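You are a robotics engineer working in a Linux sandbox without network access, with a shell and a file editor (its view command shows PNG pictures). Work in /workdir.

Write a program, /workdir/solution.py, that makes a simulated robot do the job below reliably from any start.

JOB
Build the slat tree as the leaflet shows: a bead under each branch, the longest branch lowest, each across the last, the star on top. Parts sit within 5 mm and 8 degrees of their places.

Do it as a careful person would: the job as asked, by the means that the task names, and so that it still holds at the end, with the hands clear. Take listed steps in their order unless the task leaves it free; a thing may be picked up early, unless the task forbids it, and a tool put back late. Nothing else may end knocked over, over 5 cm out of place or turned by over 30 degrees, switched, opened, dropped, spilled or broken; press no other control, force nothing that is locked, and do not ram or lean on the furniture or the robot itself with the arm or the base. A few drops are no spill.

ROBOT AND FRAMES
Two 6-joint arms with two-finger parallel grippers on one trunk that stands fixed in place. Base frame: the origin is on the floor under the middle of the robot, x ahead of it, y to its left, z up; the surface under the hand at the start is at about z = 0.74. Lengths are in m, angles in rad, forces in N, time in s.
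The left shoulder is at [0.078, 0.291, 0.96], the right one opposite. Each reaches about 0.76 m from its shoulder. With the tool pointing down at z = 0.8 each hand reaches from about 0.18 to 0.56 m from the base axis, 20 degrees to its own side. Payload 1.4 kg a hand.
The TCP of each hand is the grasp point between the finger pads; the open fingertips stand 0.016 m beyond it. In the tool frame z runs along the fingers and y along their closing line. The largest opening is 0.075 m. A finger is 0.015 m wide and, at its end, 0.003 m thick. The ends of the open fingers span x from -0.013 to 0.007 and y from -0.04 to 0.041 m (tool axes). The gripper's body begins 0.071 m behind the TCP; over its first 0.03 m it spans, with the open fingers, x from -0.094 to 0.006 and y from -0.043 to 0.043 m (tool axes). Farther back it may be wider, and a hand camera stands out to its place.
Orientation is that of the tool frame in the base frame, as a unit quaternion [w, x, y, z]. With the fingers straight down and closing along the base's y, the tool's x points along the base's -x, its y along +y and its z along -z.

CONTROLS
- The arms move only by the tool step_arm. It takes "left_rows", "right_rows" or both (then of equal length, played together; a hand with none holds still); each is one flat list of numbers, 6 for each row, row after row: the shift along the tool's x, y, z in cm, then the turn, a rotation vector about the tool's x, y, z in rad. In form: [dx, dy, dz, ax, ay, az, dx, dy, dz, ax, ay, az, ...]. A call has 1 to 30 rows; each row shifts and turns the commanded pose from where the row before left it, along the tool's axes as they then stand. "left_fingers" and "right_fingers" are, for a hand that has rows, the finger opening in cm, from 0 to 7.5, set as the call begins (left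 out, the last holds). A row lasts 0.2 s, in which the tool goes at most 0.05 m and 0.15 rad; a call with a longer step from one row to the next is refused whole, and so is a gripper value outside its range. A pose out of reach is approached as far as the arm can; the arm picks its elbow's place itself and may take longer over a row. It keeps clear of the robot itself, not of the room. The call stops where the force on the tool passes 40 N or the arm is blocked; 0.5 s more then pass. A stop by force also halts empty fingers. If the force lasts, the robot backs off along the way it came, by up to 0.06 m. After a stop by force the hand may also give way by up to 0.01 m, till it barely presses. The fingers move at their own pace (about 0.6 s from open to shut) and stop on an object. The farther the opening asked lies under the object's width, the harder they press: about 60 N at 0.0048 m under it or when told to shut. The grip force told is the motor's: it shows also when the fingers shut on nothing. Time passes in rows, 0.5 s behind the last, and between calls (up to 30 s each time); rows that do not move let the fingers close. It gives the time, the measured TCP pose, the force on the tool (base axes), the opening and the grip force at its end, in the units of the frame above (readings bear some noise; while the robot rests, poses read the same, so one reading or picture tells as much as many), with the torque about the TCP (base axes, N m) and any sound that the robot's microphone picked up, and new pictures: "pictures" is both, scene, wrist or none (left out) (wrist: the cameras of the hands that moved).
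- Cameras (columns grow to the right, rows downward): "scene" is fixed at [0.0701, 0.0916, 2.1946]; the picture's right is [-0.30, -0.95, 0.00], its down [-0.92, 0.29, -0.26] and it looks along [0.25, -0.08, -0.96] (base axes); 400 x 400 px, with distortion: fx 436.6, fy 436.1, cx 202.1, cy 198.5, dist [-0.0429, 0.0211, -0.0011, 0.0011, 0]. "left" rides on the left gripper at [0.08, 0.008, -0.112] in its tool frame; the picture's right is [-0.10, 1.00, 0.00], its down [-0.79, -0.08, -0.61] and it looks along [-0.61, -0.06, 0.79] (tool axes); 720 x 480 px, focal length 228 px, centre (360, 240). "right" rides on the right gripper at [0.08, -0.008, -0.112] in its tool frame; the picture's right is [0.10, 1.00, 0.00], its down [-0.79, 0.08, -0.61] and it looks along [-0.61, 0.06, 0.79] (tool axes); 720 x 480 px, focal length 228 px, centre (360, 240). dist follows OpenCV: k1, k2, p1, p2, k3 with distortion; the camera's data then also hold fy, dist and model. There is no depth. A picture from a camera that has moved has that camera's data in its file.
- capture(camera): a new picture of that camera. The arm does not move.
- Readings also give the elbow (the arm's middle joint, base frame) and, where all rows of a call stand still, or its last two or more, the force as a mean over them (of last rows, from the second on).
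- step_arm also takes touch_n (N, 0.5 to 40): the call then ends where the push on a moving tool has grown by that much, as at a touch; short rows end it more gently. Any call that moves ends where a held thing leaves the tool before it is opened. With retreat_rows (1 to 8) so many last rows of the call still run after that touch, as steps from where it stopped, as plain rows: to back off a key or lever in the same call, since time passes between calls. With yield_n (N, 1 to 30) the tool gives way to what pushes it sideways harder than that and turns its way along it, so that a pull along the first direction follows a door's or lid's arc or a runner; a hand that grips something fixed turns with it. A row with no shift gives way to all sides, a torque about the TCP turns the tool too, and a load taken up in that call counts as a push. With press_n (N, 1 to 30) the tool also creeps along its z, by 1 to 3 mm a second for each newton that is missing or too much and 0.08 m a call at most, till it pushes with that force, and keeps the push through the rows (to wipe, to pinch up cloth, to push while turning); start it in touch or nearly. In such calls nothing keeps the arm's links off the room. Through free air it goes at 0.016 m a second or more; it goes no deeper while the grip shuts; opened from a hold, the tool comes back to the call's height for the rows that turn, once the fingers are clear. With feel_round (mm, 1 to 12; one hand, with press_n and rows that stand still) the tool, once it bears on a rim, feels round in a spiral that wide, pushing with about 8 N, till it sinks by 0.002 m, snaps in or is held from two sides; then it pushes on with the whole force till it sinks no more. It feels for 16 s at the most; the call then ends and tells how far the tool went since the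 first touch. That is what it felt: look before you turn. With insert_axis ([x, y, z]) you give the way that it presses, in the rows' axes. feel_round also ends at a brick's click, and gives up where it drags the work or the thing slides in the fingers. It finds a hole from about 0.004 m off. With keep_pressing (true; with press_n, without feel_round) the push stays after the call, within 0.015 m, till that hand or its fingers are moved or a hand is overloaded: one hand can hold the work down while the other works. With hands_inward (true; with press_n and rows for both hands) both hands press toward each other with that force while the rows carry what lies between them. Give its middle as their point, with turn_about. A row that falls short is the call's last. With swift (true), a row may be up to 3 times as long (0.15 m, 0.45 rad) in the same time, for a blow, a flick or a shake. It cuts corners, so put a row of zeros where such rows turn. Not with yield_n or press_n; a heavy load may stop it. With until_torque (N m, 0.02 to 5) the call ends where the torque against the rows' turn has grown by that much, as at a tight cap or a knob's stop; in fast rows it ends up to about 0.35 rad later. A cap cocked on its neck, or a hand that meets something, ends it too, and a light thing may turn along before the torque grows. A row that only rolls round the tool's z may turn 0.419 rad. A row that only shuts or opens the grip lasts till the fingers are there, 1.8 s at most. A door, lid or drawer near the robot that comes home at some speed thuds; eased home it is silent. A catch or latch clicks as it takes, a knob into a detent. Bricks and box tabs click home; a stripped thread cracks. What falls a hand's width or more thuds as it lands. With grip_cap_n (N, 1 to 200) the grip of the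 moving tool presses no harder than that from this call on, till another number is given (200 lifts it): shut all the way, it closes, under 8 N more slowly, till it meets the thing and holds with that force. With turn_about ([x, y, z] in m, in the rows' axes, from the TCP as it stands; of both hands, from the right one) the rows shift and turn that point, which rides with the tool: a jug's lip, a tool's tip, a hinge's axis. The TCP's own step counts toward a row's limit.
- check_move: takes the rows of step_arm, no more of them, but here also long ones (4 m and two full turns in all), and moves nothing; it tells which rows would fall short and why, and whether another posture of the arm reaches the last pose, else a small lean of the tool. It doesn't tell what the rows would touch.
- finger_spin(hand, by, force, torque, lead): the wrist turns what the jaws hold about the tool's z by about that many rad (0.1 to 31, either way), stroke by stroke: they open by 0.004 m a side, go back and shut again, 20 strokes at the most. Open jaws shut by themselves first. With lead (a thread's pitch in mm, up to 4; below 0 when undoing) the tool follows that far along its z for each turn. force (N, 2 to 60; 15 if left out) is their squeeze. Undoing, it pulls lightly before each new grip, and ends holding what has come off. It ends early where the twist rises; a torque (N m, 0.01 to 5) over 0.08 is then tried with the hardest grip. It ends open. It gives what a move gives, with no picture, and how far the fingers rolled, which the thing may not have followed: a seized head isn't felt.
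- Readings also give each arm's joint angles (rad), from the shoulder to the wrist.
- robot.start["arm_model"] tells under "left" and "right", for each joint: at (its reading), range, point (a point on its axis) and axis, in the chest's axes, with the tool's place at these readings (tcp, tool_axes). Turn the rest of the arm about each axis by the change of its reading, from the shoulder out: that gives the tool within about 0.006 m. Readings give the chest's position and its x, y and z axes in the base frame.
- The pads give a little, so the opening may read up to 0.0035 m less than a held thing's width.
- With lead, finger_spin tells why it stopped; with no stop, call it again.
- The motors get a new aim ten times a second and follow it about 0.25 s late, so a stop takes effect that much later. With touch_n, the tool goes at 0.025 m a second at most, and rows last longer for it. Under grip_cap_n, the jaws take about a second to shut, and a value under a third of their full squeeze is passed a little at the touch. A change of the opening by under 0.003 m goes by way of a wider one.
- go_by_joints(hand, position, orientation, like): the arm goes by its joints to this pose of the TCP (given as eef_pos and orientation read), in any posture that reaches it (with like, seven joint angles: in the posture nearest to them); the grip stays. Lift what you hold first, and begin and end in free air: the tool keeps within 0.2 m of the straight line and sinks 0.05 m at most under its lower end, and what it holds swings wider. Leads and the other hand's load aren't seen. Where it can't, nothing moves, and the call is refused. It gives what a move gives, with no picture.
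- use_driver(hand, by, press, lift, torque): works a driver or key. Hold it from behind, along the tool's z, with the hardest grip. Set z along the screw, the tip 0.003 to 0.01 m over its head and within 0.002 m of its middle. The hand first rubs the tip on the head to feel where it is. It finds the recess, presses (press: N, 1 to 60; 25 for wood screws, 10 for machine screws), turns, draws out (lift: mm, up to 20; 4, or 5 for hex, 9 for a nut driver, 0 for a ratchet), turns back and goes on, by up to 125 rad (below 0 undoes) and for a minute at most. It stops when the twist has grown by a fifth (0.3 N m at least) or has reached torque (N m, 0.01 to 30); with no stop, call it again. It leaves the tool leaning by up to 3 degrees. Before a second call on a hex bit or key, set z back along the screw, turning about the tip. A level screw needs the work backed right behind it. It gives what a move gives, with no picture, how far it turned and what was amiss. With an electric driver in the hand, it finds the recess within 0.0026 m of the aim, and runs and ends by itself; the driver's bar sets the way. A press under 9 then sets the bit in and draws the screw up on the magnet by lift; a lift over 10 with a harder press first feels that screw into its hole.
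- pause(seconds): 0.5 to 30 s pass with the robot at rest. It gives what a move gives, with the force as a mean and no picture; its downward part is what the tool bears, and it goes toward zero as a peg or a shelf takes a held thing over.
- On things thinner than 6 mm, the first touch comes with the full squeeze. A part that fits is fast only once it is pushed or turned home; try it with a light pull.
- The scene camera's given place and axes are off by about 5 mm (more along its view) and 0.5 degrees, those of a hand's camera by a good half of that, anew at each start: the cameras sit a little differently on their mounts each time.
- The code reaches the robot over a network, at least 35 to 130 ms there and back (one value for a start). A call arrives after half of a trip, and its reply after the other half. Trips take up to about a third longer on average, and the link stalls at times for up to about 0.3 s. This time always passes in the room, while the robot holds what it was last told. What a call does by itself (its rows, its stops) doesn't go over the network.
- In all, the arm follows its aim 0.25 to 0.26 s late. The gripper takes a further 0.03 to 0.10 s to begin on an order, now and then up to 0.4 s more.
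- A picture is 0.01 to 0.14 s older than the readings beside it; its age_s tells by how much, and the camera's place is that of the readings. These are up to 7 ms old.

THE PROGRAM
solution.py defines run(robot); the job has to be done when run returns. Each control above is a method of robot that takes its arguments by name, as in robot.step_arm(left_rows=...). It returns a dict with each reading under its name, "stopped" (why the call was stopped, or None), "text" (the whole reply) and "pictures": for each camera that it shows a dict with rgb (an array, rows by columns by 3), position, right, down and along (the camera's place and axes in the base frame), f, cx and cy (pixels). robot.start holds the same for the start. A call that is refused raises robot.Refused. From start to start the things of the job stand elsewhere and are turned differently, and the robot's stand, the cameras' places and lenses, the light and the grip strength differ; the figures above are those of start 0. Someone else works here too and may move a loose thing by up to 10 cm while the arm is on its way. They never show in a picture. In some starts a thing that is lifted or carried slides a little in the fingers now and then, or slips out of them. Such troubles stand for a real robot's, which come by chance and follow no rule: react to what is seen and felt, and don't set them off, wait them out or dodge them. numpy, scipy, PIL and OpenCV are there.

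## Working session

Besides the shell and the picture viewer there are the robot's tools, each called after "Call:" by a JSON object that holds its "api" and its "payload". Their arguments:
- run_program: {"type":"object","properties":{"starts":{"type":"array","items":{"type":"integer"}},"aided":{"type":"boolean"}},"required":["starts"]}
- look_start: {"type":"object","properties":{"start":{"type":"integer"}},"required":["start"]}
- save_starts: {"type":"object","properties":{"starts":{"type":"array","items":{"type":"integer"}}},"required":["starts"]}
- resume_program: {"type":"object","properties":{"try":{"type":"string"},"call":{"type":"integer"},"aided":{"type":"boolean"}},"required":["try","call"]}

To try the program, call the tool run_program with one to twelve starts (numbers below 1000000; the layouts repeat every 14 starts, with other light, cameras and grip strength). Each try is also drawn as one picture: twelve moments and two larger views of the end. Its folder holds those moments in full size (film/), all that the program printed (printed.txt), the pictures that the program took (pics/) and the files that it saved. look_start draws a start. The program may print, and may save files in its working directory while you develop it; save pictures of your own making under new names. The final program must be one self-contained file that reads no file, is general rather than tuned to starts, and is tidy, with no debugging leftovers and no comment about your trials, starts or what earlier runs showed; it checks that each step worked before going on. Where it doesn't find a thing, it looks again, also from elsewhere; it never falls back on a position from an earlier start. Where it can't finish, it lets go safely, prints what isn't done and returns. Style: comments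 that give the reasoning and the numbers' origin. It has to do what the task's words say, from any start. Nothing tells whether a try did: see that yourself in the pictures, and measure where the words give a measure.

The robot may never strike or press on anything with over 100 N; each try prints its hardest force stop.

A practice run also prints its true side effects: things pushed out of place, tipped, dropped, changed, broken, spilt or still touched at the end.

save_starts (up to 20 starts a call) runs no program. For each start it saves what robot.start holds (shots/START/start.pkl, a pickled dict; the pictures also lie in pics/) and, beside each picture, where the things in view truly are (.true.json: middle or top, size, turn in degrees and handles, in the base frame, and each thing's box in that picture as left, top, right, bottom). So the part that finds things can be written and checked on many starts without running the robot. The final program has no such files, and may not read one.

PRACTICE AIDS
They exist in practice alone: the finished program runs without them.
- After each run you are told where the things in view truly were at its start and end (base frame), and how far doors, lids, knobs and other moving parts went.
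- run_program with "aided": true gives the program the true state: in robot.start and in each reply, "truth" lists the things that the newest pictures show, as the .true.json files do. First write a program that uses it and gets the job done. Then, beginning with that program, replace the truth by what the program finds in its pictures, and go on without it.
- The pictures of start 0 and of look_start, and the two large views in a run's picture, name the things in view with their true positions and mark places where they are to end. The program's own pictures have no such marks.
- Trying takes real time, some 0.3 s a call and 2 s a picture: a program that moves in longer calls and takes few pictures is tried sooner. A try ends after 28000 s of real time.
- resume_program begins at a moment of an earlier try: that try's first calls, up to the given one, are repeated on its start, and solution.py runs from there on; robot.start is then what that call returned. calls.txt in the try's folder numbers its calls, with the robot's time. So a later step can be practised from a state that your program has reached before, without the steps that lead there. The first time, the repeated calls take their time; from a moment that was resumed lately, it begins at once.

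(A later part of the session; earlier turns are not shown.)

```bash
cd /workdir && cat src/e_scene.py src/f_move.py
```

```text
# ---------------------------------------------------------------- the table

def wall(a, b, thickness, height):
    return Solid(*(box((x - thickness / 2, x + thickness / 2), (y - thickness / 2, y + thickness / 2), (0, height))
                   for x, y in (a, b)))


def ring(corners):
    return list(zip(corners, np.roll(corners, -1, axis=0)))


TRAY_CORNERS = (np.array(TRAY_HALF) - 0.003) * [[1, 1], [-1, 1], [-1, -1], [1, -1]]
TRAY = Shape("tray", [wall(a, b, 0.008, TRAY_RIM) for a, b in ring(TRAY_CORNERS)])
# The leaflet's board is 0.42 m wide and 0.265 m high and leans back on an easel.
BOARD_CORNERS = np.array([[0, 0.21, 0], [0.153, 0.21, 0.265], [0.153, -0.21, 0.265], [0, -0.21, 0]])
BOARD = Shape("leaflet", [Solid(BOARD_CORNERS, BOARD_CORNERS * [0, 1, 0] + [0.193, 0, 0])])
# The robot's own chest: the shelf that bears both arms, and the scene camera's mast on it.
CHEST = Shape("chest", [Solid(box((-0.1, 0.165), (-0.43, 0.43), (0.778, 0.86))),
                        Solid(box((-0.1, 0.06), (-0.07, 0.07), (0.86, 1.5)))])
CELL = 0.003  # of the plan views
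PLAN = np.dstack(np.meshgrid(np.arange(0.05, 1.05, CELL), np.arange(-0.8, 0.8, CELL)))


def plan_view(views, pictures, z):
    """The mean of the pictures as they map onto the level z; nearer views count more."""
    points = np.dstack([PLAN, np.full(PLAN.shape[:2], z)]).astype(np.float32)
    total, weights = 0, 3.0
    for view, picture in zip(views, pictures):
        values = cv2.remap(picture, np.float32(view.project(points)), None, cv2.INTER_LINEAR, borderValue=math.nan)
        weight = np.isfinite(values) / (((points - view.eye) ** 2).sum(2) + 0.05)
        total, weights = total + weight * np.nan_to_num(values), weights + weight
    return np.float32(total / weights)


def find_frames(views, corners, yaws, count, samples):
    """Poses of a four-sided frame on the table: there alone do all pictures have edges along it."""
    edges = []
    for view in views:
        light = np.log(cv2.GaussianBlur(view.maps[..., 0], (0, 0), 1.0) + 10)
        edges.append(np.where(view.cover(view.robot(), 3), np.nan, ramp(np.hypot(*np.gradient(light)), 0.015, 0.08)))
    points = np.vstack([np.linspace(a, b, samples, endpoint=False) for a, b in ring(corners)]).round(5)
    pad = 100
    levels = {z: np.pad(plan_view(views, edges, TABLE_Z + z), pad) for z in set(points[:, 2])}
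    rows, columns = PLAN.shape[:2]
    best, best_yaw = np.zeros((rows, columns)), np.zeros((rows, columns))
    for yaw in yaws:
        cells = pad + np.round(points @ rot_z(yaw).T / CELL).astype(int)
        score = sum(levels[z][j:j + rows, i:i + columns] for (i, j, _), z in zip(cells, points[:, 2])) / len(points)
        best_yaw[score > best] = yaw
        best = np.maximum(best, score)
    found = []
    while len(found) < count and best.max() > 0.3:
        at = np.unravel_index(best.argmax(), best.shape)
        found.append(pose(rot_z(best_yaw[at]), [*PLAN[at], TABLE_Z]))
        best[np.linalg.norm(PLAN - PLAN[at], axis=2) < 0.26] = 0
    return found


class Scene:
    """What is known of the things on the table."""

    def __init__(self):
        self.parts, self.trays, self.fixtures = [], [], [Part(CHEST, np.eye(4))]

    @property
    def things(self):
        return self.parts + self.fixtures

    def all(self, shape):
        return [part for part in self.parts if part.shape is shape]

    def missing(self):
        return [shape for shape in dict.fromkeys(KIT) if len(self.all(shape)) < KIT.count(shape)]

    def chart(self, views, arms):
        """Find the things and both arms' errors together, from views in many postures."""
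        for reach in (10, 5, 3, 2):
            fingers = [trace_fingers(view, reach) for view in views[:6]]
            fit(fingers, arms + views)
        self.gather(views, arms, fingers)
        for reach in (3, 2):
            self.refine(views, arms, fingers, reach, 0.003)
        self.trays = find_frames(views, np.c_[TRAY_CORNERS, [TRAY_RIM - 0.003] * 4], np.arange(-90, 90) * DEG, 2, 16)
        boards = find_frames(views, BOARD_CORNERS, np.arange(-60, 61) * DEG, 1, 6)
        self.fixtures += [Part(TRAY, T) for T in self.trays] + [Part(BOARD, T) for T in boards]
        self.refine(views, arms, fingers, 2, 0.0004)

    def gather(self, views, arms, fingers):
        """Pair each view's sightings with the earlier ones; keep the best borne out of each shape."""
        spots = {}
        for n, view in enumerate(views):
            seen = sightings(view, KIT)
            # Till its arm is calibrated, a view shows all things shifted by about the same way.
            shifts = np.array([old.xy - new.xy for _, new in seen for old in spots if old.shape is new.shape
                               and norm(old.xy - new.xy) < 0.09] + [np.zeros(2)])
            shift = max(shifts, key=lambda s: np.exp(-((shifts - s) ** 2).sum(1) / 0.018 ** 2).sum() - 10 * norm(s))
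            for score, new in seen:
                pixel = view.project(new.T[:3, 3])
                near = [p for p in spots if p.shape is new.shape
                        and norm(p.xy - new.xy - shift) < (0.022 if p.shape is BEAD else 0.05)]
                part = min(near, key=lambda p: norm(p.xy - new.xy - shift)) if near else self.lay(new)
                mark = Marks(view, part, np.zeros((2, 3)), np.array([pixel, pixel]), np.eye(2), noise=1.0)
                spots.setdefault(part, []).append((score, mark))
                if not near:
                    part.loosen(0.1, 0, 0.003)
            fit(fingers + [m for found in spots.values() for _, m in found], arms + views[:n + 2] + list(spots))
        worth = {part: sum((score - 0.5) * m.hits() for score, m in found) for part, found in spots.items()}
        for part in sorted(worth, key=worth.get, reverse=True):
            self.admit(part, views)

    def admit(self, part, views):
        """Add a part if the kit lacks it and the views bear it out. Stand and star are tried at several turns."""
        if part.shape not in self.missing() or any(norm(p.T[:3, 3] - part.T[:3, 3]) < 0.02 for p in self.parts):
            return
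        results, T = [], part.T
        for turn in np.arange(0, part.shape.period - 0.01, 30 * DEG) if part.shape in (STAND, STAR) else [0]:
            part.expect(pose(rot_z(turn) @ T[:3, :3], T[:3, 3])).loosen(0.005, 0.3, 0.003)
            marks = match(views, [part], self.things, [part], (3, 2, 2))
            results.append((agreement(marks, part)[0], agreement([m for m in marks if m.kind == "dark"], part)[0], part.T))
        score, hole, T = max(results, key=lambda result: result[0])
        if score > 0.5 and (hole > 0.5 or part.shape is not BEAD):  # a ball is no bead
            self.parts.append(part.expect(T))

    def refine(self, views, arms, fingers, reach, rise):
        marks = [m for view in views for part in self.parts for m in trace(view, part, self.things, reach)]
        fit(fingers + marks, arms + views + [self.lay(part).loosen(0.02, 0.3, rise) for part in self.parts], 4)

    def floor(self, xy):
        if not self.trays:
            return TABLE_Z + TRAY_FLOOR / 2
        on_tray = any((abs(apply(inv(tray), np.r_[xy, 0])[:2]) < TRAY_HALF).all() for tray in self.trays)
        return TABLE_Z + TRAY_FLOOR * on_tray

    def lay(self, part):
        """Put a part's pose level on the floor, in the way of lying that is nearest to it."""
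        R = part.T[:3, :3]
        rest = min(range(len(part.shape.rests)), key=lambda k: norm(R[2] - part.shape.rests[k][0][2]))
        return part.expect(lying(part.shape, rest, yaw_of(R @ part.shape.rests[rest][0].T), part.xy, self.floor(part.xy)))


# ---------------------------------------------------------------- moving

FRICTION_LAG = np.array([1.5, 4, 4, 12, 8, 10]) / 1000  # rad by which each joint trails its aim
ROW_SHIFT, ROW_TURN = 0.04, 0.12  # four fifths of what a row may go
SHUT, OPEN = 0.0, 0.075
# Hand poses (x, y, z, yaw toward the middle, lean) that show the whole table and turn every
# joint widely. They stay over the tallest loose part and short of the leaflet.
SURVEY = ((0.30, 0.17, 0.98, 0, 0), (0.37, 0.25, 0.99, 0, 10), (0.29, 0.42, 0.97, 0, 0),
          (0.47, 0.45, 1.00, 20, 20), (0.48, 0.30, 0.97, 70, 5), (0.45, 0.14, 1.00, 80, 40),
          (0.50, 0.15, 1.00, 0, 40), (0.45, 0.14, 0.88, 35, 30), (0.50, 0.33, 0.90, 0, 20),
          (0.36, 0.42, 0.91, -70, 15), (0.26, 0.28, 0.95, 80, 0))


class Mishap(Exception):
    """A step did not work; it is taken up anew after a fresh look."""


class Room:
    """The obstacles about an arm."""

    def __init__(self, things, pieces=()):
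        pieces = [piece for thing in things for piece in thing.pieces()] + list(pieces)
        self.solids = [(solid, inv(T), apply(T, solid.dots)) for solid, T in pieces]
        self.low = np.array([dots.min(0) for _, _, dots in self.solids])
        self.high = np.array([dots.max(0) for _, _, dots in self.solids])

    def clearance(self, pieces, enough=0.02, stop=0.0):
        """The pieces' least distance from the obstacles, as far as it lies between stop and enough."""
        least = enough
        for solid, T in pieces:
            dots = apply(T, solid.dots)
            gaps = np.maximum(self.low - dots.max(0), dots.min(0) - self.high).max(1)
            for k in np.flatnonzero(gaps < least):
                other, back, its_dots = self.solids[k]
                least = min(least, other.clearance(apply(back, dots)), solid.clearance(apply(inv(T), its_dots)))
                if least < stop:
                    return least
        return least

    def clear(self, pieces, margin):
        return self.clearance(pieces, margin, margin) >= margin


def lowest(pieces):
    return min((solid.corners @ T[2, :3]).min() + T[2, 3] for solid, T in pieces)


def joint_line(a, b):
    """Postures from a (left out) to b, the hand going about 12 mm from one to the next."""
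    return list(np.linspace(a, b, 2 + int(norm((b - a) * [0.55, 0.45, 0.4, 0.25, 0.2, 0.12]) / 0.012))[1:])


def route(arm, goal, room):
    """Postures along a free way to the goal: straight if it can be, else by the best of random detours."""
    def free(a, b):
        way = joint_line(a, b)
        for q in way[2::5] + way:
            # Away from its ends, the way keeps 25 mm from everything.
            margin = min(0.025, *(gap + 0.05 * norm(q - end) for end, gap in ends))
            pieces = arm.pieces(q)
            if lowest(pieces) < TABLE_Z + TRAY_FLOOR + margin or not room.clear(pieces, margin):
                return False
        return True

    start = arm.now.q
    ends = [(q, min(room.clearance(arm.pieces(q), stop=-1), lowest(arm.pieces(q)) - TABLE_Z - TRAY_FLOOR) - 0.003)
            for q in (start, goal)]
    if free(start, goal):
        return joint_line(start, goal)
    random, onward, back = np.random.default_rng(0), [start], [goal]
    for spread in np.linspace(0.03, 0.6, 250):
        via = start + (goal - start) * random.uniform() + spread * (random.normal(size=6) - [0, 1, 0, 0, 0, 0])
        via = via.clip(arm.limits[:, 0] + 0.05, arm.limits[:, 1] - 0.05)
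        if norm(arm.solve(arm.frames(via)[-1])[0] - via) > 1e-3 or arm.solve(arm.frames(via)[-1])[1] < 0.01:
            continue
        if free(start, via):
            onward.append(via)
            pairs = [(via, b) for b in back]
        elif free(via, goal):
            back.append(via)
            pairs = [(a, via) for a in onward[1:]]
        else:
            continue
        for a, b in pairs:
            if free(a, b):
                return joint_line(start, a) + joint_line(a, b) + joint_line(b, goal)
    raise Mishap(f"the {arm.name} arm has no free way")


class Rig:
    """Moves both arms by their true, calibrated poses, and takes their pictures."""

    def __init__(self, robot):
        self.robot, self.scene = robot, Scene()
        self.arms = [Arm(name, robot.start) for name in ("left", "right")]

    def other(self, arm):
        return self.arms[arm is self.arms[0]]

    def read(self, reply):
        for arm in self.arms:
            arm.now = Posture(arm, reply)
            if arm.aim_known:
                arm.now.lag = arm.solve(arm.aim)[0] - arm.now.q

    def play(self, ways, fingers=None, **options):
        """One call through these postures for each arm. Each joint is aimed ahead by its friction."""
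        for arm, way in ways.items():
            rows, last = [], arm.now.q
            for q in way:
                arm.heading, last = np.clip(arm.heading + (q - last) / (FRICTION_LAG / 2 + 0.001), -1, 1), q
                aim = arm.frames(q + FRICTION_LAG * arm.heading)[-1]
                step, arm.aim = inv(arm.aim) @ aim, aim
                rows += np.r_[100 * step[:3, 3], rotvec(step[:3, :3])].tolist()
            options[arm.name + "_rows"] = rows or [0.0] * (6 if fingers is None else 24)
            if fingers is not None:
                options[arm.name + "_fingers"] = 100 * min(fingers, OPEN)
        reply = self.robot.step_arm(**options)
        if reply["stopped"]:
            for arm in ways:
                arm.aim, arm.aim_known = Posture(arm, reply).read, False
        self.read(reply)
        if reply["stopped"]:
            raise Mishap(reply["stopped"])
        return reply

    def grip(self, arm, opening, force=200):
        self.play({arm: []}, opening, grip_cap_n=force)

    def follow(self, ways, pace=1.0, fingers=None):
        """Go along finely spaced postures, starting and ending gently."""
        courses = {}
        for arm, way in ways.items():
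            way = np.array([arm.now.q, *way])
            tools = [arm.frames(q)[-1] for q in way]
            rows = [max(norm(B[:3, 3] - A[:3, 3]) / ROW_SHIFT, norm(B[:3, :3] - A[:3, :3]) / 2 ** 0.5 / ROW_TURN) + 1e-9
                    for A, B in zip(tools, tools[1:])]
            courses[arm] = way, np.r_[0, np.cumsum(rows)] / pace
        longest = max(rows[-1] for _, rows in courses.values())
        calls = math.ceil(longest / 26)
        count = math.ceil(longest / calls) + min(4, math.ceil(2 * longest))
        speeds = np.minimum(np.minimum(np.arange(count) + 1, np.arange(count)[::-1] + 0.5), 4)
        for call in range(calls):
            shares = (call + np.cumsum(speeds) / speeds.sum()) / calls
            self.play({arm: np.array([np.interp(shares * rows[-1], rows, joint) for joint in way.T]).T
                       for arm, (way, rows) in courses.items()}, fingers)

    def glide(self, arm, *tools, pace=0.25):
        """Move the tool along straight lines through these poses."""
        way = [arm.motors_for(T) for A, B in zip((arm.tool, *tools), tools) for T in between(A, B, 0.005)]
        if min(room for _, room in way) < 0:
            raise Mishap(f"a pose is out of the {arm.name} arm's reach")
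        self.follow({arm: [q for q, _ in way]}, pace)

    def settle(self, arm, tool, point=np.zeros(3), within=0.001):
        """Take up what friction leaves, till a point that rides with the tool is in its place."""
        goal, extra = arm.motors_for(tool)[0], np.zeros(6)
        for _ in range(5):
            miss = norm(apply(arm.tool, point) - apply(tool, point))
            LOG('settle', round(miss * 1e3, 1))
            if miss < within:
                break
            short = goal - arm.motors_for(arm.tool)[0]
            extra = np.clip(extra + 0.6 * short * (short * arm.heading > 0), -0.01, 0.01)
            self.play({arm: [goal + extra] * 2})
        return norm(apply(arm.tool, point) - apply(tool, point))

    def room(self, arm, *left_out, alone=False):
        things = [t for t in self.scene.things if t not in left_out and all(t is not a.held for a in self.arms)]
        return Room(things, () if alone else self.other(arm).pieces())

    def travel(self, arm, tool, fingers=None):
        """Go to a pose through free air, round whatever is in the way."""
        if not arm.aim_known:  # after a stop, only a move to a stated pose tells what is commanded
            x, y, z, w = Rotation.from_matrix(arm.now.read[:3, :3]).as_quat()
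            reply = self.robot.go_by_joints(hand=arm.name, position=arm.now.read[:3, 3].tolist(),
                                            orientation=[w, x, y, z], like=np.insert(arm.now.q, 2, 0).tolist())
            arm.aim, arm.aim_known = arm.now.read, True
            self.read(reply)
        way = route(arm, arm.motors_for(tool)[0], self.room(arm))
        self.follow({arm: way}, 0.7 if arm.held else 1.0, fingers)

    def rest(self, arm):
        self.travel(arm, pose(hand_axes(0, 15 * DEG), [0.3, 0.42 * arm.side, 0.98]))

    def make_way(self, arm, tools):
        """Send the other arm to its rest if it is near these poses."""
        room = Room([], self.other(arm).pieces())
        if not all(room.clear(arm.pieces(arm.motors_for(T)[0]), 0.04) for T in tools):
            self.rest(self.other(arm))

    def look(self, *arms):
        """A view from each of these hands, at rest."""
        reply = self.play({arm: [] for arm in arms}, pictures="wrist")
        views = [View(arm, reply["pictures"][arm.name], self.other(arm)) for arm in arms]
        for view in views:
            if view.arm.held:
                view.arm.held.parent = view
        return views

    def viewpoints(self, arm, points, hiders, room, distance, slope):
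        """Free hand poses that show the points, nearest to that distance and downward slope first."""
        target, options = points.mean(0), []
        for yaw, farther, steeper, up in product(np.arange(-180, 180, 20) * DEG, (0, 0.05, 0.12, 0.2),
                                                 np.array([0, -12, 15]) * DEG, np.array([15, 32, 48]) * DEG):
            # "up" is the target's angle from the fingers' direction; the fingertips are at 30 degrees.
            R = hand_axes(yaw, math.pi / 2 - slope - steeper - up)
            eye = target - (distance + farther) * (rot_z(yaw) @ rot_y(slope + steeper))[:, 0]
            tool = pose(R, eye - R @ arm.mount[:3, 3])
            q, spare = arm.motors_for(tool)
            if spare > 0.08:
                options.append((8 * farther + 2 * abs(steeper) + 0.3 * norm(q - arm.now.q), q, tool, eye))
        for _, q, tool, eye in sorted(options, key=lambda option: option[0]):
            hand = hand_pieces(tool, OPEN)
            if (lowest(hand) > TABLE_Z + 0.03 and unhidden(eye, points, hiders + hand[:-2]).mean() > 0.8
                    and room.clear(arm.pieces(q) + hand, 0.03)):
                yield tool

    def survey(self):
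        views = [View(arm, self.robot.start["pictures"][arm.name], self.other(arm)) for arm in self.arms]
        for n, (x, y, z, yaw, lean) in enumerate(SURVEY):
            goals = {arm: pose(hand_axes(-arm.side * yaw * DEG, lean * DEG), [x, arm.side * y, z]) for arm in self.arms}
            # Open and nearly shut fingers hide different parts of the table.
            self.follow({arm: joint_line(arm.now.q, arm.motors_for(T)[0]) for arm, T in goals.items()},
                        fingers=OPEN if n % 3 == 1 else 0.01)
            views += self.look(*self.arms)
        self.scene.chart(views, self.arms)
```

```bash
cd /workdir && cat src/g_plan.py src/h_build.py
```

```text
# ---------------------------------------------------------------- planning

PAD = np.array([-0.002, 0, 0.008])  # the middle of the pads' last 15 mm, in tool axes
FLOOR_GAP = 0.0018  # under the fingertips at a grip
LIFT = 0.016  # straight up from the table: clears a tray's rim
HOVER = 0.008  # between a part and the tip or hole that it is lined up with
LEANS = np.array([-30, -15, 0, 15, 28, 36, 42, 47, 52]) * DEG


def pinches(shape, T):
    """Where two fingers can hold a part: middle, closing line (its own axes) and width."""
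    x, y, z = np.eye(3)
    if shape is BEAD:
        level = math.atan2(T[2, 0], -T[2, 1])
        turns = np.arange(0, 180, 15) * DEG if abs(T[2, 2]) > 0.97 else [level]
        return [(0 * z, rot_z(turn) @ x, BEAD_WIDTH) for turn in turns]
    if shape is STAR:  # on its faces, or on its two side points
        return [(0.004 * z, y, STAR_WIDTH), (0.011 * z, x, 0.055)]
    if shape is TRUNK:
        return [(along * z, line, TRUNK_WIDTH) for along in np.linspace(-0.04, 0.04, 5) for line in (x, y)]
    # Held 28 mm from its hole, a branch keeps the trunk clear of the gripper's body.
    end = shape.length / 2 - BRANCH_POINT - 0.006
    return [(side * along * x, y, BRANCH_WIDTH) for along in {min(end, 0.028), min(end, 0.05)} for side in (-1, 1)]


def symmetries(shape):
    """The turns that leave a part looking the same."""
    flips = [np.eye(3)] if shape is STAR else [np.eye(3), rot_x(math.pi)]
    return [pose(rot_z(turn) @ flip) for flip in flips for turn in np.arange(0, 6.28, shape.period or 15 * DEG)]


def raised(T, by):
    return shifted(T, by * UP)


def backed(tool, by):
    return shifted(tool, -by * tool[:3, 2])


def lean_of(tool):
    return math.atan2(-tool[2, 0], -tool[2, 2])


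def strain(arm, *tools):
    """A cost that grows as these poses near the arm's limits; infinite beyond them."""
    cost = 0
    for tool in tools:
        room = arm.motors_for(tool)[1]
        if room < 0.025:
            return math.inf
        cost = max(cost, 0.08 / room)
    return cost


class Grip:
    """A way for an arm to hold a part; local is the part's pose in tool axes."""

    def __init__(self, arm, shape, local, width, cost):
        self.arm, self.shape, self.local, self.width, self.cost = arm, shape, local, width, cost

    def tool(self, T):
        return T @ inv(self.local)

    def approach(self, T):
        """The tool's poses on its way to the part, the grip last."""
        tool = self.tool(T)
        return [backed(raised(tool, LIFT), 0.04 if self.shape is STAR else 0.025), raised(tool, LIFT), tool]

    def opening(self, T, room):
        """The widest opening with which the hand gets at the part past its neighbours, or None."""
        way = self.approach(T)
        if strain(self.arm, *way) < math.inf and room.clear(self.arm.pieces(self.arm.motors_for(way[-1])[0])[:3], 0.015):
            for spare in (0.022, 0.014, 0.009):
                opening = min(self.width + spare, OPEN)
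                hands = [hand_pieces(tool, opening) for tool in way[::-1]]
                if not all(room.clear(hand[6:], 0.006) for hand in hands):
                    break
                if all(room.clear(hand[:6], margin) for hand, margin in zip(hands, (0.002, 0.002, 0.006))):
                    return opening
        return None


def grips(arms, shape, T, floor):
    """All grips on a part at this pose that are in reach and keep the hand off the floor."""
    found = []
    for (middle, line, width), sign in product(pinches(shape, T), (-1, 1)):
        across = sign * T[:3, :3] @ line
        if abs(across[2]) > 0.5:
            continue
        level = rot_z(math.atan2(-across[0], across[1])) @ rot_x(math.asin(across[2]))
        for lean in LEANS:
            R = level @ hand_axes(0, lean)
            tool = pose(R, apply(T, middle) - R @ PAD)
            hand = hand_pieces(tool, width + 0.01)
            rise = max(0, floor + FLOOR_GAP - lowest(hand[:6]))
            if rise < 0.008 and lowest(hand[6:]) + rise > TABLE_Z + TRAY_FLOOR + 0.004:
                tool = raised(tool, rise)
                found += [Grip(arm, shape, inv(tool) @ T, width, strain(arm, tool) + 10 * norm(middle) + 10 * width)
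                          for arm in arms]
    return [grip for grip in found if grip.cost < math.inf]


class Seat:
    """A part's place in the tree: its poses there, and how far it slides along the trunk to get there."""

    def __init__(self, base, shape, height, slide, turns):
        self.base, self.shape, self.slide = base, shape, slide
        self.locals = [pose(rot_z(turn), height * UP) @ S for turn in turns for S in symmetries(shape)]

    def pose(self, local, above=0.0):
        return self.base.T @ raised(local, above)

    def options(self, grip):
        """The poses in which this grip reaches the seat, each with its cost."""
        if self.shape.kind == "branch" and grip.local[2, 3] < PAD[2]:
            return  # the trunk would come up between the fingers
        for local in self.locals:
            tools = [grip.tool(self.pose(local, above)) for above in (self.slide + HOVER + 0.012, 0)]
            if tools[0][2, 2] < 0.3 and lean_of(tools[0]) > 0:
                cost = strain(grip.arm, *tools, backed(tools[1], 0.045))
                if cost < 1.2:  # leaves some degrees for lining up
                    yield cost, local

    def drop(self, grip, local, room):
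        """How far above the seat the hand has to let go; infinite where it can't be done at all."""
        reached = math.inf
        for above in np.linspace(self.slide + HOVER, 0, 2 + int(self.slide / 0.012)):
            tool = grip.tool(self.pose(local, above))
            links = grip.arm.pieces(grip.arm.motors_for(tool)[0])[:3]
            hand = hand_pieces(tool, grip.width + 0.012)
            if not (room.clear(hand[:6], 0.0005) and room.clear(hand[6:] + links, 0.004) and lowest(hand) > TABLE_Z + 0.01
                    and room.clear(hand_pieces(backed(tool, 0.045), grip.width + 0.012), 0.004)):
                break
            reached = above
        loose = self.shape not in (TRUNK, STAR)
        return reached if reached <= loose * max(self.slide - 0.025, 0) else math.inf


def plan_mount(rig, part, T, seat, held=None):
    """The cheapest (grip, seat pose) that takes the part from pose T into the tree, or None."""
    room = rig.room(None, part, alone=True)
    options = [(grip.cost + cost + abs(lean_of(grip.tool(seat.pose(local))) - 45 * DEG), grip, local)
               for grip in ([held] if held else grips(rig.arms, part.shape, T, rig.scene.floor(T[:2, 3])))
               for cost, local in seat.options(grip)]
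    openings, best, least = {held: OPEN}, None, math.inf
    for cost, grip, local in sorted(options, key=lambda option: option[0])[:600]:
        if cost > least - 0.3:
            break
        if grip not in openings:
            openings[grip] = grip.opening(T, room)
        if openings[grip]:
            cost += 40 * max(0, grip.width + 0.02 - openings[grip])
            if cost < least - 0.3:
                cost += 3 * seat.drop(grip, local, room)
                if cost < least:
                    best, least = (grip, local), cost
    return best


# ---------------------------------------------------------------- building

class Builder(Rig):
    def __init__(self, robot):
        super().__init__(robot)
        self.tree = []  # the stand and what is mounted on it, from below

    def seat(self):
        """Where the next part of the leaflet goes."""
        shape, stand = KIT[len(self.tree)], self.tree[0]
        if shape is TRUNK:
            return Seat(stand, shape, (STAND_HEIGHT + TRUNK_LENGTH) / 2 - STAND_DEPTH, STAND_DEPTH, [0])
        trunk, stack = self.tree[1], self.tree[2:]
        foot = STAND_HEIGHT / 2 - trunk.local[2, 3] + sum(part.shape.height for part in stack)
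        if shape is STAR:
            foot = max(foot, TRUNK_LENGTH / 2 - STAR_DEPTH)
        turns = [round(yaw_of(part.local) / TRUNK.period) * TRUNK.period for part in stack if part.shape is not BEAD]
        if shape is STAR:
            turns = turns[:1]
        elif shape is not BEAD:
            turns = [turns[-1] + math.pi / 2] if turns else [0, math.pi / 2]
        else:
            turns = [0]
        return Seat(trunk, shape, foot + shape.height / 2, TRUNK_LENGTH / 2 - foot, turns)

    def see_held(self, arm):
        part, view = arm.held, self.look(arm)[0]
        marks = match([view], [part], [], [part.loosen(0.004, 0.1, 0.003, 0.1)], (10, 6, 3, 2, 2))
        SHOW('held', [view], [part], marks)
        if agreement(marks, part)[0] < 0.4:
            raise Mishap(f"the {part.shape.name} is not in the fingers as it should be")

    def take(self, part, grip):
        arm = grip.arm
        opening = grip.opening(part.T, self.room(arm, part, alone=True))
        self.make_way(arm, grip.approach(part.T))
        self.travel(arm, grip.approach(part.T)[0], opening)
        view = self.look(arm)[0]
        marks = match([view], [part], self.scene.things, [part.loosen(0.003, 0.05, 0.0008)], (6, 3, 2))
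        SHOW('before', [view], [part], marks)
        if agreement(marks, part)[0] < 0.4:
            raise Mishap(f"the {part.shape.name} is no longer there")
        _, over, tool = grip.approach(part.T)
        self.glide(arm, over, tool)
        self.settle(arm, tool, PAD)
        self.grip(arm, SHUT)
        LOG('width', arm.now.opening, grip.width)
        if abs(arm.now.opening - grip.width + 0.001) > 0.004:
            raise Mishap(f"the fingers missed the {part.shape.name}")
        arm.held = part
        part.attach(Estimate().expect(arm.tool))
        self.glide(arm, *grip.approach(part.T)[1::-1])
        self.see_held(arm)
        LOG('in hand moved', (part.local[:3, 3] - grip.local[:3, 3]) * 1e3, rotvec(part.local[:3, :3] @ grip.local[:3, :3].T) / DEG)
        grip.local = part.local

    def see_tree(self, arm, part):
        views = self.look(arm, self.other(arm))
        stand = self.scene.lay(self.tree[0]).loosen(0.004, 0.05, 0.0007, 0.003)
        free = [views[1], stand, part.loosen(0.003, 0.05, 0.003, 0.08)]
        free += [trunk.loosen(0.002, 0.02, 0.0003, 0.015) for trunk in self.tree[1:2]]
        free += [p.loosen(0.0005, 0.02, 0.0003, 0.01) for p in self.tree[2:]]
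        marks = match(views, self.tree + [part], self.scene.things, free, (8, 4, 2, 2))
        SHOW('tree', views, self.tree[:2] + [part], marks)
        return marks

    def mount(self, part, grip, seat, local):
        arm, watcher = grip.arm, self.other(grip.arm)
        drop = seat.drop(grip, local, self.room(arm, alone=True))
        LOG('drop', drop)
        drop = min(drop, 0.1) if drop < 1 else 0
        way = [grip.tool(seat.pose(local, above)) for above in (seat.slide + HOVER + 0.012, seat.slide + HOVER, drop)]
        way.append(backed(way[-1], 0.045))
        mouth = seat.pose(local, seat.slide - part.shape.height / 2)[:3, 3]
        points = mouth + np.outer(np.linspace(0, 0.06, 7) if part.shape is TRUNK else np.linspace(-0.008, 0.006, 7), UP)
        swept = [piece for tool in way for piece in arm.pieces(arm.motors_for(tool)[0])]
        hiders = hand_pieces(way[1], grip.width) + [piece for f in self.scene.fixtures for piece in f.pieces()]
        room = Room([t for t in self.scene.things if t is not part], swept + arm.pieces())
        for tool in self.viewpoints(watcher, points, hiders, room, 0.22, 25 * DEG):
            if abs(tool[:3, 1] @ way[1][:3, 1]) < 0.8:
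                self.travel(watcher, tool, OPEN)
                break
        else:
            raise Mishap("no watch")
        self.travel(arm, way[0])
        self.glide(arm, way[1])
        for _ in range(4):
            self.see_tree(arm, part)
            grip.local = part.local
            goal = seat.pose(local, seat.slide + HOVER)
            low = -np.sign(goal[2, 2]) * part.shape.height / 2 * UP
            miss, turn = apply(goal, low) - apply(part.T, low), rotvec(goal[:3, :3] @ part.T[:3, :3].T)
            LOG('miss', miss * 1e3, turn / DEG)
            if norm(miss[:2]) < 0.0013 and norm(turn) < 2 * DEG:
                break
            self.glide(arm, grip.tool(goal))
            self.settle(arm, grip.tool(goal), apply(part.local, low), 0.0008)
        engaged = max(seat.slide - 0.012, 0)
        self.glide(arm, grip.tool(seat.pose(local, engaged)), pace=0.08)
        self.see_tree(arm, part)
        LOG('engaged', (inv(seat.pose(local, engaged)) @ part.T)[:3, 3] * 1e3, arm.now.force)
        tool = grip.tool(seat.pose(local, drop))
        self.glide(arm, tool, pace=0.2)
        LOG('down', (arm.tool - tool)[:3, 3] * 1e3, arm.now.force)
        if part.shape in (TRUNK, STAR):
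            for push in (0.004, 0.008, 0.012, 0.003):
                self.glide(arm, raised(tool, -push))
                LOG('push', (arm.tool - tool)[:3, 3] * 1e3, arm.now.force)
        self.see_tree(arm, part)
        self.grip(arm, grip.width + 0.012)
        arm.held = None
        self.glide(arm, backed(arm.tool, 0.045))
        part.parent = seat.base
        part.expect(pose(rot_z(yaw_of(local)), local[:3, 3]))
        self.see_tree(arm, part)
        LOG('seated', (part.local - local)[:3, 3] * 1e3)
        self.tree.append(part)

    def build(self):
        self.survey()
        self.tree = self.scene.all(STAND)
        while len(self.tree) < len(KIT):
            seat = self.seat()
            for part in self.scene.all(seat.shape):
                plan = part not in self.tree and plan_mount(self, part, part.T, seat)
                if plan:
                    break
            else:
                raise Mishap("no plan")
            LOG('plan', part.shape.name, plan[0].arm.name, lean_of(plan[0].tool(part.T)) / DEG)
            self.take(part, plan[0])
            self.mount(part, plan[0], seat, plan[1])


def run(robot):
    Builder(robot).build()
```

```bash
cd /workdir && cat dev/lib.py dev/fake.py dev/dry.sh dev/dbg.py dev/rec.py dev/v3.py; ls runs; ls runs/009_start13 | head -30
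```

```text
import os;os.environ['OMP_NUM_THREADS']='1'
import glob,pickle,json,sys,time
LOG=print
for f in sorted(glob.glob('/workdir/src/*.py')): exec(compile(open(f).read(),f,'exec'))
cv2.setNumThreads(1)
np.set_printoptions(precision=3,suppress=True,linewidth=190)
def load(d):
    L=pickle.load(open(d+'/log.pkl','rb'));files={c:iter(sorted(glob.glob(f'{d}/pics/*_{c}.png'),key=lambda f:int(f.split('/')[-1].split('_')[0]))) for c in('left','right','scene')}
    for n,k,r in L:
        if isinstance(r,dict):
            for c,p in r['pictures'].items(): p['file']=next(files[c],None)
    return L
def pic(p): return dict(p,rgb=cv2.imread(p['file'])[...,::-1].copy())
def sdir(s): return glob.glob(f'/workdir/runs/00[56]_start{s}')[0]
def truth(L):
    out={}
    for n,k,r in L:
        for t in r.get('truth',[]): out[(t['name'],tuple(t['centre']))]=t
    return list(out.values())
def survey_views(s):
    L=load(sdir(s));st=L[0][2];arms=[Arm(n,st) for n in('left','right')]
    yield arms,truth(L)
    for n,k,r in L:
        for a in arms:
            for row in np.reshape(k.get(a.name+'_rows',[]),(-1,6)): a.aim=a.aim@pose(rot(row[3:]),row[:3]/100)
            a.now=Posture(a,r)
            if k:a.now.lag=a.solve(a.aim)[0]-a.now.q
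        for a,o in zip(arms,arms[::-1]): yield View(a,pic(r['pictures'][a.name]),o)
def draw(view,parts,marks=(),sc=2,rgb=None):
    m=view.maps;g=m[...,0];im=np.dstack([g*np.exp(-m[...,2]),g,g*np.exp(m[...,1])]).clip(0,255).astype(np.uint8)
    im=cv2.resize(im,None,fx=sc,fy=sc,interpolation=cv2.INTER_CUBIC)
    for p in parts:
        for so,T in (p.pieces() if hasattr(p,'pieces') else [p]):
            P=apply(T,so.corners)
            if view.ahead(P)[:,2].min()>.01: cv2.polylines(im,[np.int32(((hull_of(view.project(P))+.5)*sc-.5)*8)],True,(255,0,255),1,cv2.LINE_AA,3)
    for k in marks:
        if k.view is view:
            for u in k.pixels: cv2.circle(im,tuple(np.int32((u+.5)*sc)),1,(255,255,0),-1)
    return im[::-1,::-1].copy()
def calibrated(s):
    G=survey_views(s);arms,tr=next(G);c=pickle.load(open(f'/workdir/dev/cal{s}.pkl','rb'))
    for a,x in zip(arms,c['x']):a.x=x;a.update()
    V=list(G)
    for v,x in zip(V,c['vx']):v.x=x;v.update()
    S=Scene();S.parts=[Part(KIT[k],T) for k,T in c['parts']];S.trays=c['trays'];S.boards=c['boards']
    return arms,V,S,tr
"""Planning dry run: perfect robot, no pictures."""
from lib import *
class Fake:
    class Refused(Exception):pass
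    def __init__(s,st):
        s.start=st;s.arms={n:Arm(n,st) for n in('left','right')};s.w={n:.075 for n in s.arms};s.n=0;s.rows=0;s.hold=None
    def reply(s):
        r={'stopped':None}
        for n,a in s.arms.items():
            x,y,z,w=Rotation.from_matrix(a.aim[:3,:3]).as_quat();T=a.frames(a.solve(a.aim)[0]-FRICTION_LAG*s.rig.arms[n=='right'].heading)[-1];x,y,z,w=Rotation.from_matrix(T[:3,:3]).as_quat()
            r.update({n+'_orientation':[w,x,y,z],n+'_eef_pos':T[:3,3],n+'_gripper_width':s.w[n],n+'_contact_force':[0,0,0]})
        return r
    def step_arm(s,**k):
        s.n+=1
        for n,a in s.arms.items():
            R=np.reshape(k.get(n+'_rows',[]),(-1,6));assert len(R)<=30;s.rows+=len(R)
            for row in R:
                assert norm(row[:3])<=5 and norm(row[3:])<=.15,row;a.aim=a.aim@pose(rot(row[3:]),row[:3]/100)
            if n+'_fingers' in k:s.w[n]=k[n+'_fingers']/100 or s.hold
        return s.reply()
    def go_by_joints(s,**k):return s.reply()
    def capture(s,**k):s.n+=1;return s.reply()
class Dry(Builder):
    def survey(s):
        c=pickle.load(open(f'/workdir/dev/cal{s.layout}.pkl','rb'))
        for a,x in zip(s.arms,c['x']):a.x=x;a.update()
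        S=s.scene;S.parts=[Part(KIT[k],T) for k,T in c['parts']];S.trays=c['trays'];S.fixtures+=[Part(TRAY,T) for T in S.trays]+[Part(BOARD,T) for T in c['boards']]
    def look(s,*arms):
        V=[Estimate().expect(arm.tool) for arm in arms];s.robot.n+=1
        for arm,v in zip(arms,V):
            v.arm=arm
            if arm.held:arm.held.parent=v
        return V
    def take(s,part,grip):
        s.robot.hold=grip.width;return super().take(part,grip)
match=lambda *a:[]
agreement=lambda *a:(1,100)
SHOW=lambda *a:0
def LOG(*a):
    if a[0] in('plan','drop'):print(*[round(float(x),3) if isinstance(x,float) else x for x in a[1:]],end='; ' if a[0]=='drop' else ' ',flush=True)
import lib;lib.match,lib.agreement,lib.SHOW,lib.LOG=match,agreement,SHOW,LOG
if __name__=='__main__':
  for s in map(int,sys.argv[1:]):
    R=Fake(load(sdir(s))[0][2]);B=Dry(R);R.rig=B;B.layout=s;t=time.time();print(s,end=': ')
    try:B.build()
    except Mishap as e:print('FAIL',e,KIT[len(B.tree)].name,end=' ')
    print('calls',R.n,'rows',R.rows,f'{time.time()-t:.0f}s')
cd /workdir/dev; (python3 fake.py 0 1 2 3 4 5 6 > o1.txt 2>&1 & python3 fake.py 7 8 9 10 11 12 13 > o2.txt 2>&1; wait); cat o1.txt o2.txt | sed 's/ mm branch//g; s/right/R/g; s/left/L/g; s/\.0\b//g; s/bead/o/g' | grep -v '^ *[~^]*$' | cut -c1-420

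# ---- dev only: logging
import time as _t
np.set_printoptions(precision=2,suppress=True,linewidth=190)
_LF=open('log.txt','w');_N=[0];_T0=_t.process_time()
def LOG(*a):
    a=[round(float(x),4) if isinstance(x,(float,np.floating)) else x for x in a]
    print(f'[{len(REC.log)-1} {_t.process_time()-_T0:.0f}s]',*a,file=_LF,flush=True)
_KN={'tree bead':'bead','tree branch':'branch','log slice stand':'stand','square tree trunk':'trunk','tree top star':'star'}
def SHOW(tag,views,parts,marks):
    out=[]
    for p in parts:
        a,n=agreement(marks,p);s=f'{p.shape.kind} {a:.2f}/{n}'
        c=[q for q in REC.last.get('truth',[]) if _KN.get(q['name'])==p.shape.kind]
        if c:
            q=min(c,key=lambda q:norm(q['centre']-p.T[:3,3]));s+=f" d{((p.T[:3,3]-q['centre'])*1e3).round(1)} tilt {math.acos(min(1,abs(p.T[2,2])))/DEG:.1f}/{q['tilt']} yaw {yaw_of(p.T)/DEG:.1f}/{q['yaw']:.0f} z{q['centre'][2]}"
        out.append(s)
    LOG(tag,' | '.join(out));ims=[]
    for v in views[:2]:
        m=v.maps;g=m[...,0];im=np.dstack([g*np.exp(-m[...,2]),g,g*np.exp(m[...,1])]).clip(0,255).astype(np.uint8)
        o=np.int32(np.clip(v.project(parts[-1].T[:3,3])-[130,170],0,[460,220]));im=cv2.resize(im[o[1]:o[1]+260,o[0]:o[0]+260],None,fx=2,fy=2,interpolation=cv2.INTER_CUBIC)
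        for p in parts:
            for so,T in p.pieces():
                P=apply(T,so.corners)
                if v.ahead(P)[:,2].min()>.01: cv2.polylines(im,[np.int32(((hull_of(v.project(P))-o+.5)*2-.5)*8)],True,(255,0,255),1,cv2.LINE_AA,3)
        for k in marks:
            if k.view is v:
                for u in k.pixels: cv2.circle(im,tuple(int(x) for x in (u-o+.5)*2),0,(255,255,0),-1)
        ims.append(im[::-1,::-1])
    cv2.imwrite(f'show_{len(REC.log)-1:04d}_{tag}.jpg',np.hstack(ims),[1,85])

# ---- dev only: record replies
import pickle as _pk, time as _tm
class _Rec:
    def __init__(s,robot):
        s.r=robot;s.start=robot.start;s.Refused=robot.Refused;s.log=[('start',{},s.slim(robot.start))];s.last=robot.start
    def slim(s,r):
        r=dict(r);r['pictures']={k:{a:b for a,b in p.items() if a!='rgb'} for k,p in (r.get('pictures') or {}).items()};return r
    def __getattr__(s,n):
        def f(**k):
            try: r=getattr(s.r,n)(**k)
            except s.Refused as e:
                s.log.append((n,k,str(e)));raise
            s.log.append((n,k,s.slim(r)));s.last=r;return r
        return f
_run=run
def run(robot):
    global REC
    REC=_Rec(robot)
    try:_run(REC)
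    finally:_pk.dump(REC.log,open('log.pkl','wb'))
from lib import *
LOG=lambda *a:0
KN={'tree bead':'bead','tree branch':'branch','log slice stand':'stand','square tree trunk':'trunk','tree top star':'star'}
for s in map(int,sys.argv[1:]):
    G=survey_views(s);arms,tr=next(G);V=list(G);t=time.time();S=Scene();S.chart(V,arms);t=time.time()-t
    A=[];B=[];dy=[]
    for p in S.parts:
        c=[q for q in tr if KN.get(q['name'])==p.shape.kind and (p.shape.kind!='branch' or abs(q['size'][0]-p.shape.length)<.005)]
        if not c: print('  no truth',p.shape.name,p.T[:3,3],yaw_of(p.T)/DEG);continue
        q=min(c,key=lambda q:norm(q['centre']-p.T[:3,3]));A.append(p.T[:3,3]);B.append(q['centre'])
        if p.shape.kind in('branch','stand','star'):dy.append((p.shape.kind[:4],round(wrap(yaw_of(p.T)-q['yaw']*DEG,p.shape.period)/DEG,1)))
    A=np.array(A);B=np.array(B);a=A-A.mean(0);b=B-B.mean(0);z=((b[:,0]+1j*b[:,1])*(a[:,0]-1j*a[:,1])).sum()/(a[:,:2]**2).sum()
    e=a@rot_z(np.angle(z)).T-b
    M=[m for v in V for p in S.parts for m in trace(v,p,S.parts,2)]
    X=np.array([v.x*v.spread for v in V])
    print(s,f'{t:.0f}s n',len(S.parts),'shift',(A-B).mean(0)*1e3,'rot %.2f scale %.4f'%(np.angle(z)/DEG,abs(z)),'max',abs(e).max(0)*1e3,'agree %.2f'%min(agreement(M,p)[0] for p in S.parts),'twist',X[:,:3].std(0)/DEG,X[:,3:].std(0)*1e3,[d for d in dy if d[0]!='bran' or abs(d[1])>1.5],'xmax',[round(float(abs(a.x).max()),1) for a in arms])
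    pickle.dump(dict(x=[a.x for a in arms],parts=[(KIT.index(p.shape),p.T) for p in S.parts],trays=S.trays,boards=[f.T for f in S.fixtures if f.shape is BOARD],vx=[v.x for v in V]),open(f'cal{s}.pkl','wb'))
002_start0
003_start0
003_start12
003_start3
003_start5
005_start0
005_start1
005_start2
005_start3
005_start4
005_start5
005_start6
006_start10
006_start11
006_start12
006_start13
006_start7
006_start8
006_start9
007_start0
008_start0
009_start13
calls.txt
film
film.png
log.pkl
log.txt
pics
printed.txt
show_0024_before.jpg
show_0033_held.jpg
show_0037_tree.jpg
show_0040_tree.jpg
show_0045_tree.jpg
show_0047_tree.jpg
show_0053_tree.jpg
show_0056_tree.jpg
show_0059_before.jpg
show_0066_held.jpg
show_0070_tree.jpg
show_0075_tree.jpg
show_0077_tree.jpg
show_0084_tree.jpg
show_0092_tree.jpg
show_0094_tree.jpg
show_0097_tree.jpg
show_0099_before.jpg
show_0107_held.jpg
show_0111_tree.jpg
show_0118_tree.jpg
show_0125_tree.jpg
show_0130_tree.jpg
```

```bash
cd /workdir && cut -c1-260 runs/009_start13/log.txt | head -90; head -20 runs/009_start13/calls.txt | cut -c1-200
```

```text
[22 12s] plan trunk right -15.0
[24 12s] before trunk 0.88/229 d[9.2 0.6 0.5] tilt 90.0/90 yaw 0.1/-90 z0.749
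[25 12s] settle 2.2
[26 12s] settle 1.9
[27 12s] settle 1.1
[28 12s] settle 2.1
[29 12s] settle 2.2
[31 12s] width 0.0089 0.01
[33 12s] held trunk 0.95/156 d[10.8 -0.7 -0.2] tilt 89.9/90 yaw 121.0/-90 z0.792
[33 12s] in hand moved [-0.83  0.03 -1.24] [-0.2   0.07 -0.09]
[33 12s] drop 0.0
[37 12s] tree stand 0.55/487 d[9.8 2.1 0.7] tilt 0.2/0 yaw 93.1/-90 z0.758 | trunk 0.69/309 d[10.3  1.2  0.8] tilt 0.4/0 yaw 2.4/-87 z0.9
[37 12s] miss [1.36 2.73 2.34] [ 0.14 -0.33  0.67]
[38 12s] settle 3.8
[39 12s] settle 0.7
[40 12s] tree stand 0.58/472 d[10.4  3.1  0.5] tilt 0.3/0 yaw 92.0/-90 z0.758 | trunk 0.64/307 d[10.2  0.3  0.7] tilt 0.2/0 yaw 3.5/-86 z0.902
[40 12s] miss [0.98 1.56 0.36] [-0.48 -0.06 -1.51]
[41 12s] settle 1.3
[42 12s] settle 2.1
[43 12s] settle 1.3
[44 12s] settle 0.7
[45 13s] tree stand 0.57/461 d[10.   3.7  0.5] tilt 0.2/0 yaw 91.3/-90 z0.758 | trunk 0.67/305 d[10.   1.5  1.4] tilt 0.4/1 yaw 1.0/-88 z0.902
[45 13s] miss [-0.41  0.98 -0.38] [0.19 0.06 0.38]
[47 13s] tree stand 0.57/524 d[8.8 2.1 0.9] tilt 0.3/0 yaw 91.0/-90 z0.758 | trunk 0.67/281 d[9.5 0.4 0.9] tilt 0.4/1 yaw -0.1/-88 z0.884
[47 13s] engaged [-0.23 -1.41  1.51] [0.  0.8 3.4]
[48 13s] down [ 0.53 -1.31  4.16] [0.  0.1 5.2]
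[49 13s] push [ 2.04 -2.12 -0.29] [-1.3  0.1  4.2]
[50 13s] push [ 2.73 -1.53 -0.24] [-3.2 -1.7  6.1]
[51 13s] push [ 3.11 -1.45 -0.65] [-6.7 -5.6  9.5]
[52 13s] push [ 1.99 -0.53  0.86] [ 1.2  0.7 -4. ]
[53 13s] tree stand 0.49/636 d[7.5 0.4 1.2] tilt 0.2/0 yaw 91.0/-88 z0.758 | trunk 0.70/236 d[ 8.4 -0.3  2.3] tilt 0.2/1 yaw -1.3/-88 z0.867
[56 13s] tree stand 0.51/546 d[9.1 1.3 1. ] tilt 0.0/0 yaw 91.6/-88 z0.758 | trunk 0.77/344 d[10.1  1.8  0.2] tilt 1.4/1 yaw 2.2/-88 z0.867
[56 13s] seated [-1.4   0.93 -0.27]
[56 14s] plan bead left 47.0
[59 14s] before bead 0.83/59 d[ 9.4 -2.5  0.2] tilt 0.0/0 yaw 118.6/17 z0.748
[60 15s] settle 1.1
[61 15s] settle 2.2
[62 15s] settle 1.8
[63 15s] settle 0.8
[64 15s] width 0.0236 0.027
[66 15s] held bead 0.82/32 d[11.5  0.   0.1] tilt 1.9/1 yaw 118.5/21 z0.78
[66 15s] in hand moved [ 0.48  0.1  -1.2 ] [-0.68  1.2   1.19]
[66 15s] drop 0.0963
[70 15s] tree stand 0.86/103 d[10.6  0.5  0.4] tilt 0.1/0 yaw 91.0/-88 z0.758 | trunk 0.84/280 d[11.   0.7 -0.5] tilt 1.3/1 yaw 1.5/-88 z0.867 | bead 0.73/50 d[9.8 1.5 0.4] tilt 2.6/2 yaw 167.2/70 z1.001
[70 15s] miss [ 1.53 -1.5  -0.39] [ 2.17  1.17 -0.62]
[71 15s] settle 1.2
[72 15s] settle 0.9
[73 15s] settle 0.8
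[74 15s] settle 0.7
[75 15s] tree stand 0.85/130 d[10.1 -0.9  0.6] tilt 0.0/0 yaw 90.4/-88 z0.758 | trunk 0.83/279 d[10.5 -0.9 -0.4] tilt 1.4/1 yaw 0.9/-88 z0.867 | bead 0.81/49 d[10.3 -0.1 -0.2] tilt 1.6/2 yaw 166.5/69 z1.001
[75 15s] miss [-1.4  -1.8   0.32] [ 0.11  0.32 -0.63]
[76 15s] settle 0.6
[77 15s] tree stand 0.86/131 d[10.2 -1.   0.7] tilt 0.0/0 yaw 89.9/-88 z0.758 | trunk 0.85/278 d[10.6 -1.  -0.3] tilt 1.4/1 yaw 0.2/-88 z0.867 | bead 0.82/68 d[ 9.2 -0.1 -0.3] tilt 1.2/2 yaw 166.0/69 z1.002
[77 15s] miss [ 0.87 -1.03 -0.54] [-0.05 -0.46 -0.74]
[78 15s] settle 3.6
[79 15s] settle 1.3
[80 15s] settle 2.4
[81 15s] settle 1.4
[82 15s] settle 1.6
[84 15s] tree stand 0.86/116 d[10.1 -1.1  0.7] tilt 0.0/0 yaw 89.8/-88 z0.758 | trunk 0.84/276 d[10.5 -1.  -0.4] tilt 1.4/1 yaw 0.1/-88 z0.867 | bead 0.84/70 d[10.3 -1.   0.7] tilt 1.6/1 yaw 165.0/68 z1.001
[84 15s] miss [-1.34  1.93 -0.57] [0.4  0.46 0.05]
[85 15s] settle 1.3
[86 15s] settle 1.0
[87 15s] settle 1.1
[88 15s] settle 1.0
[89 15s] settle 1.0
[92 16s] tree stand 0.82/168 d[11.3  1.2  0.5] tilt 0.0/0 yaw 89.4/-88 z0.758 | trunk 0.80/261 d[10.9  1.3 -0.6] tilt 1.8/2 yaw -0.4/-88 z0.867 | bead 0.74/68 d[10.6  1.1  0.4] tilt 1.3/2 yaw 165.2/68 z0.98
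[92 16s] engaged [ 0.55  0.09 -0.52] [ 0.6 -1.6  2.6]
[93 16s] down [ 1.47 -0.19  1.51] [-6.2  2.9  2.1]
[94 16s] tree stand 0.56/331 d[9.6 2.8 1. ] tilt 0.1/0 yaw 89.6/-88 z0.758 | trunk 0.51/258 d[10.1  2.7 -0. ] tilt 1.0/1 yaw -0.2/-88 z0.867 | bead 0.59/34 d[10.2  2.3  0.4] tilt 1.8/2 yaw 164.5/67 z0.882
[97 16s] tree stand 0.53/314 d[10.   2.4  1. ] tilt 0.1/0 yaw 90.0/-88 z0.758 | trunk 0.80/304 d[10.1  2.2 -0.2] tilt 0.9/1 yaw 0.2/-88 z0.867 | bead 0.18/27 d[10.7  0.6  1.5] tilt 0.6/0 yaw 165.2/57 z0.784
[97 16s] seated [ 0.68 -0.88  0.86]
[97 16s] plan 180 mm branch left 42.0
[99 16s] before branch 0.95/114 d[ 9.2  1.2 -0. ] tilt 0.0/0 yaw 95.9/96 z0.75
[100 16s] settle 1.1
[101 16s] settle 1.3
[102 16s] settle 1.1
[103 16s] settle 1.4
[104 16s] settle 0.9
[105 16s] width 0.0229 0.024
[107 16s] held branch 0.81/79 d[10.5 -0.2 -0.2] tilt 1.1/0 yaw 95.5/96 z0.785
[107 16s] in hand moved [ 0.36 -0.17 -0.93] [-0.42  0.36  0.79]
[107 16s] drop 0.0
[111 17s] tree stand 0.50/147 d[ 9.3 -0.7  0.7] tilt 0.0/0 yaw 90.4/-88 z0.758 | trunk 0.80/233 d[ 9.6 -0.1 -0.4] tilt 1.0/1 yaw 0.8/-88 z0.867 | branch 0.83/205 d[10.3 -0.4  0.7] tilt 0.6/0 yaw 0.3/0 z0.996
[111 17s] miss [ 2.01 -2.88  2.37] [ 1.48 -0.12  0.42]
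[112 17s] settle 2.3
[113 17s] settle 1.8
[114 17s] settle 1.0
[115 17s] settle 5.0
[116 17s] settle 2.5
1 2.8 s step_arm
2 3.5 s step_arm
3 5.7 s step_arm
4 6.5 s step_arm
5 8.8 s step_arm
6 9.6 s step_arm
7 12.1 s step_arm
8 12.8 s step_arm
9 15.8 s step_arm
10 16.6 s step_arm
11 19.3 s step_arm
12 20.0 s step_arm
13 24.0 s step_arm
14 24.8 s step_arm
15 27.4 s step_arm
16 28.1 s step_arm
17 30.7 s step_arm
18 31.5 s step_arm
19 35.0 s step_arm
20 35.8 s step_arm
```

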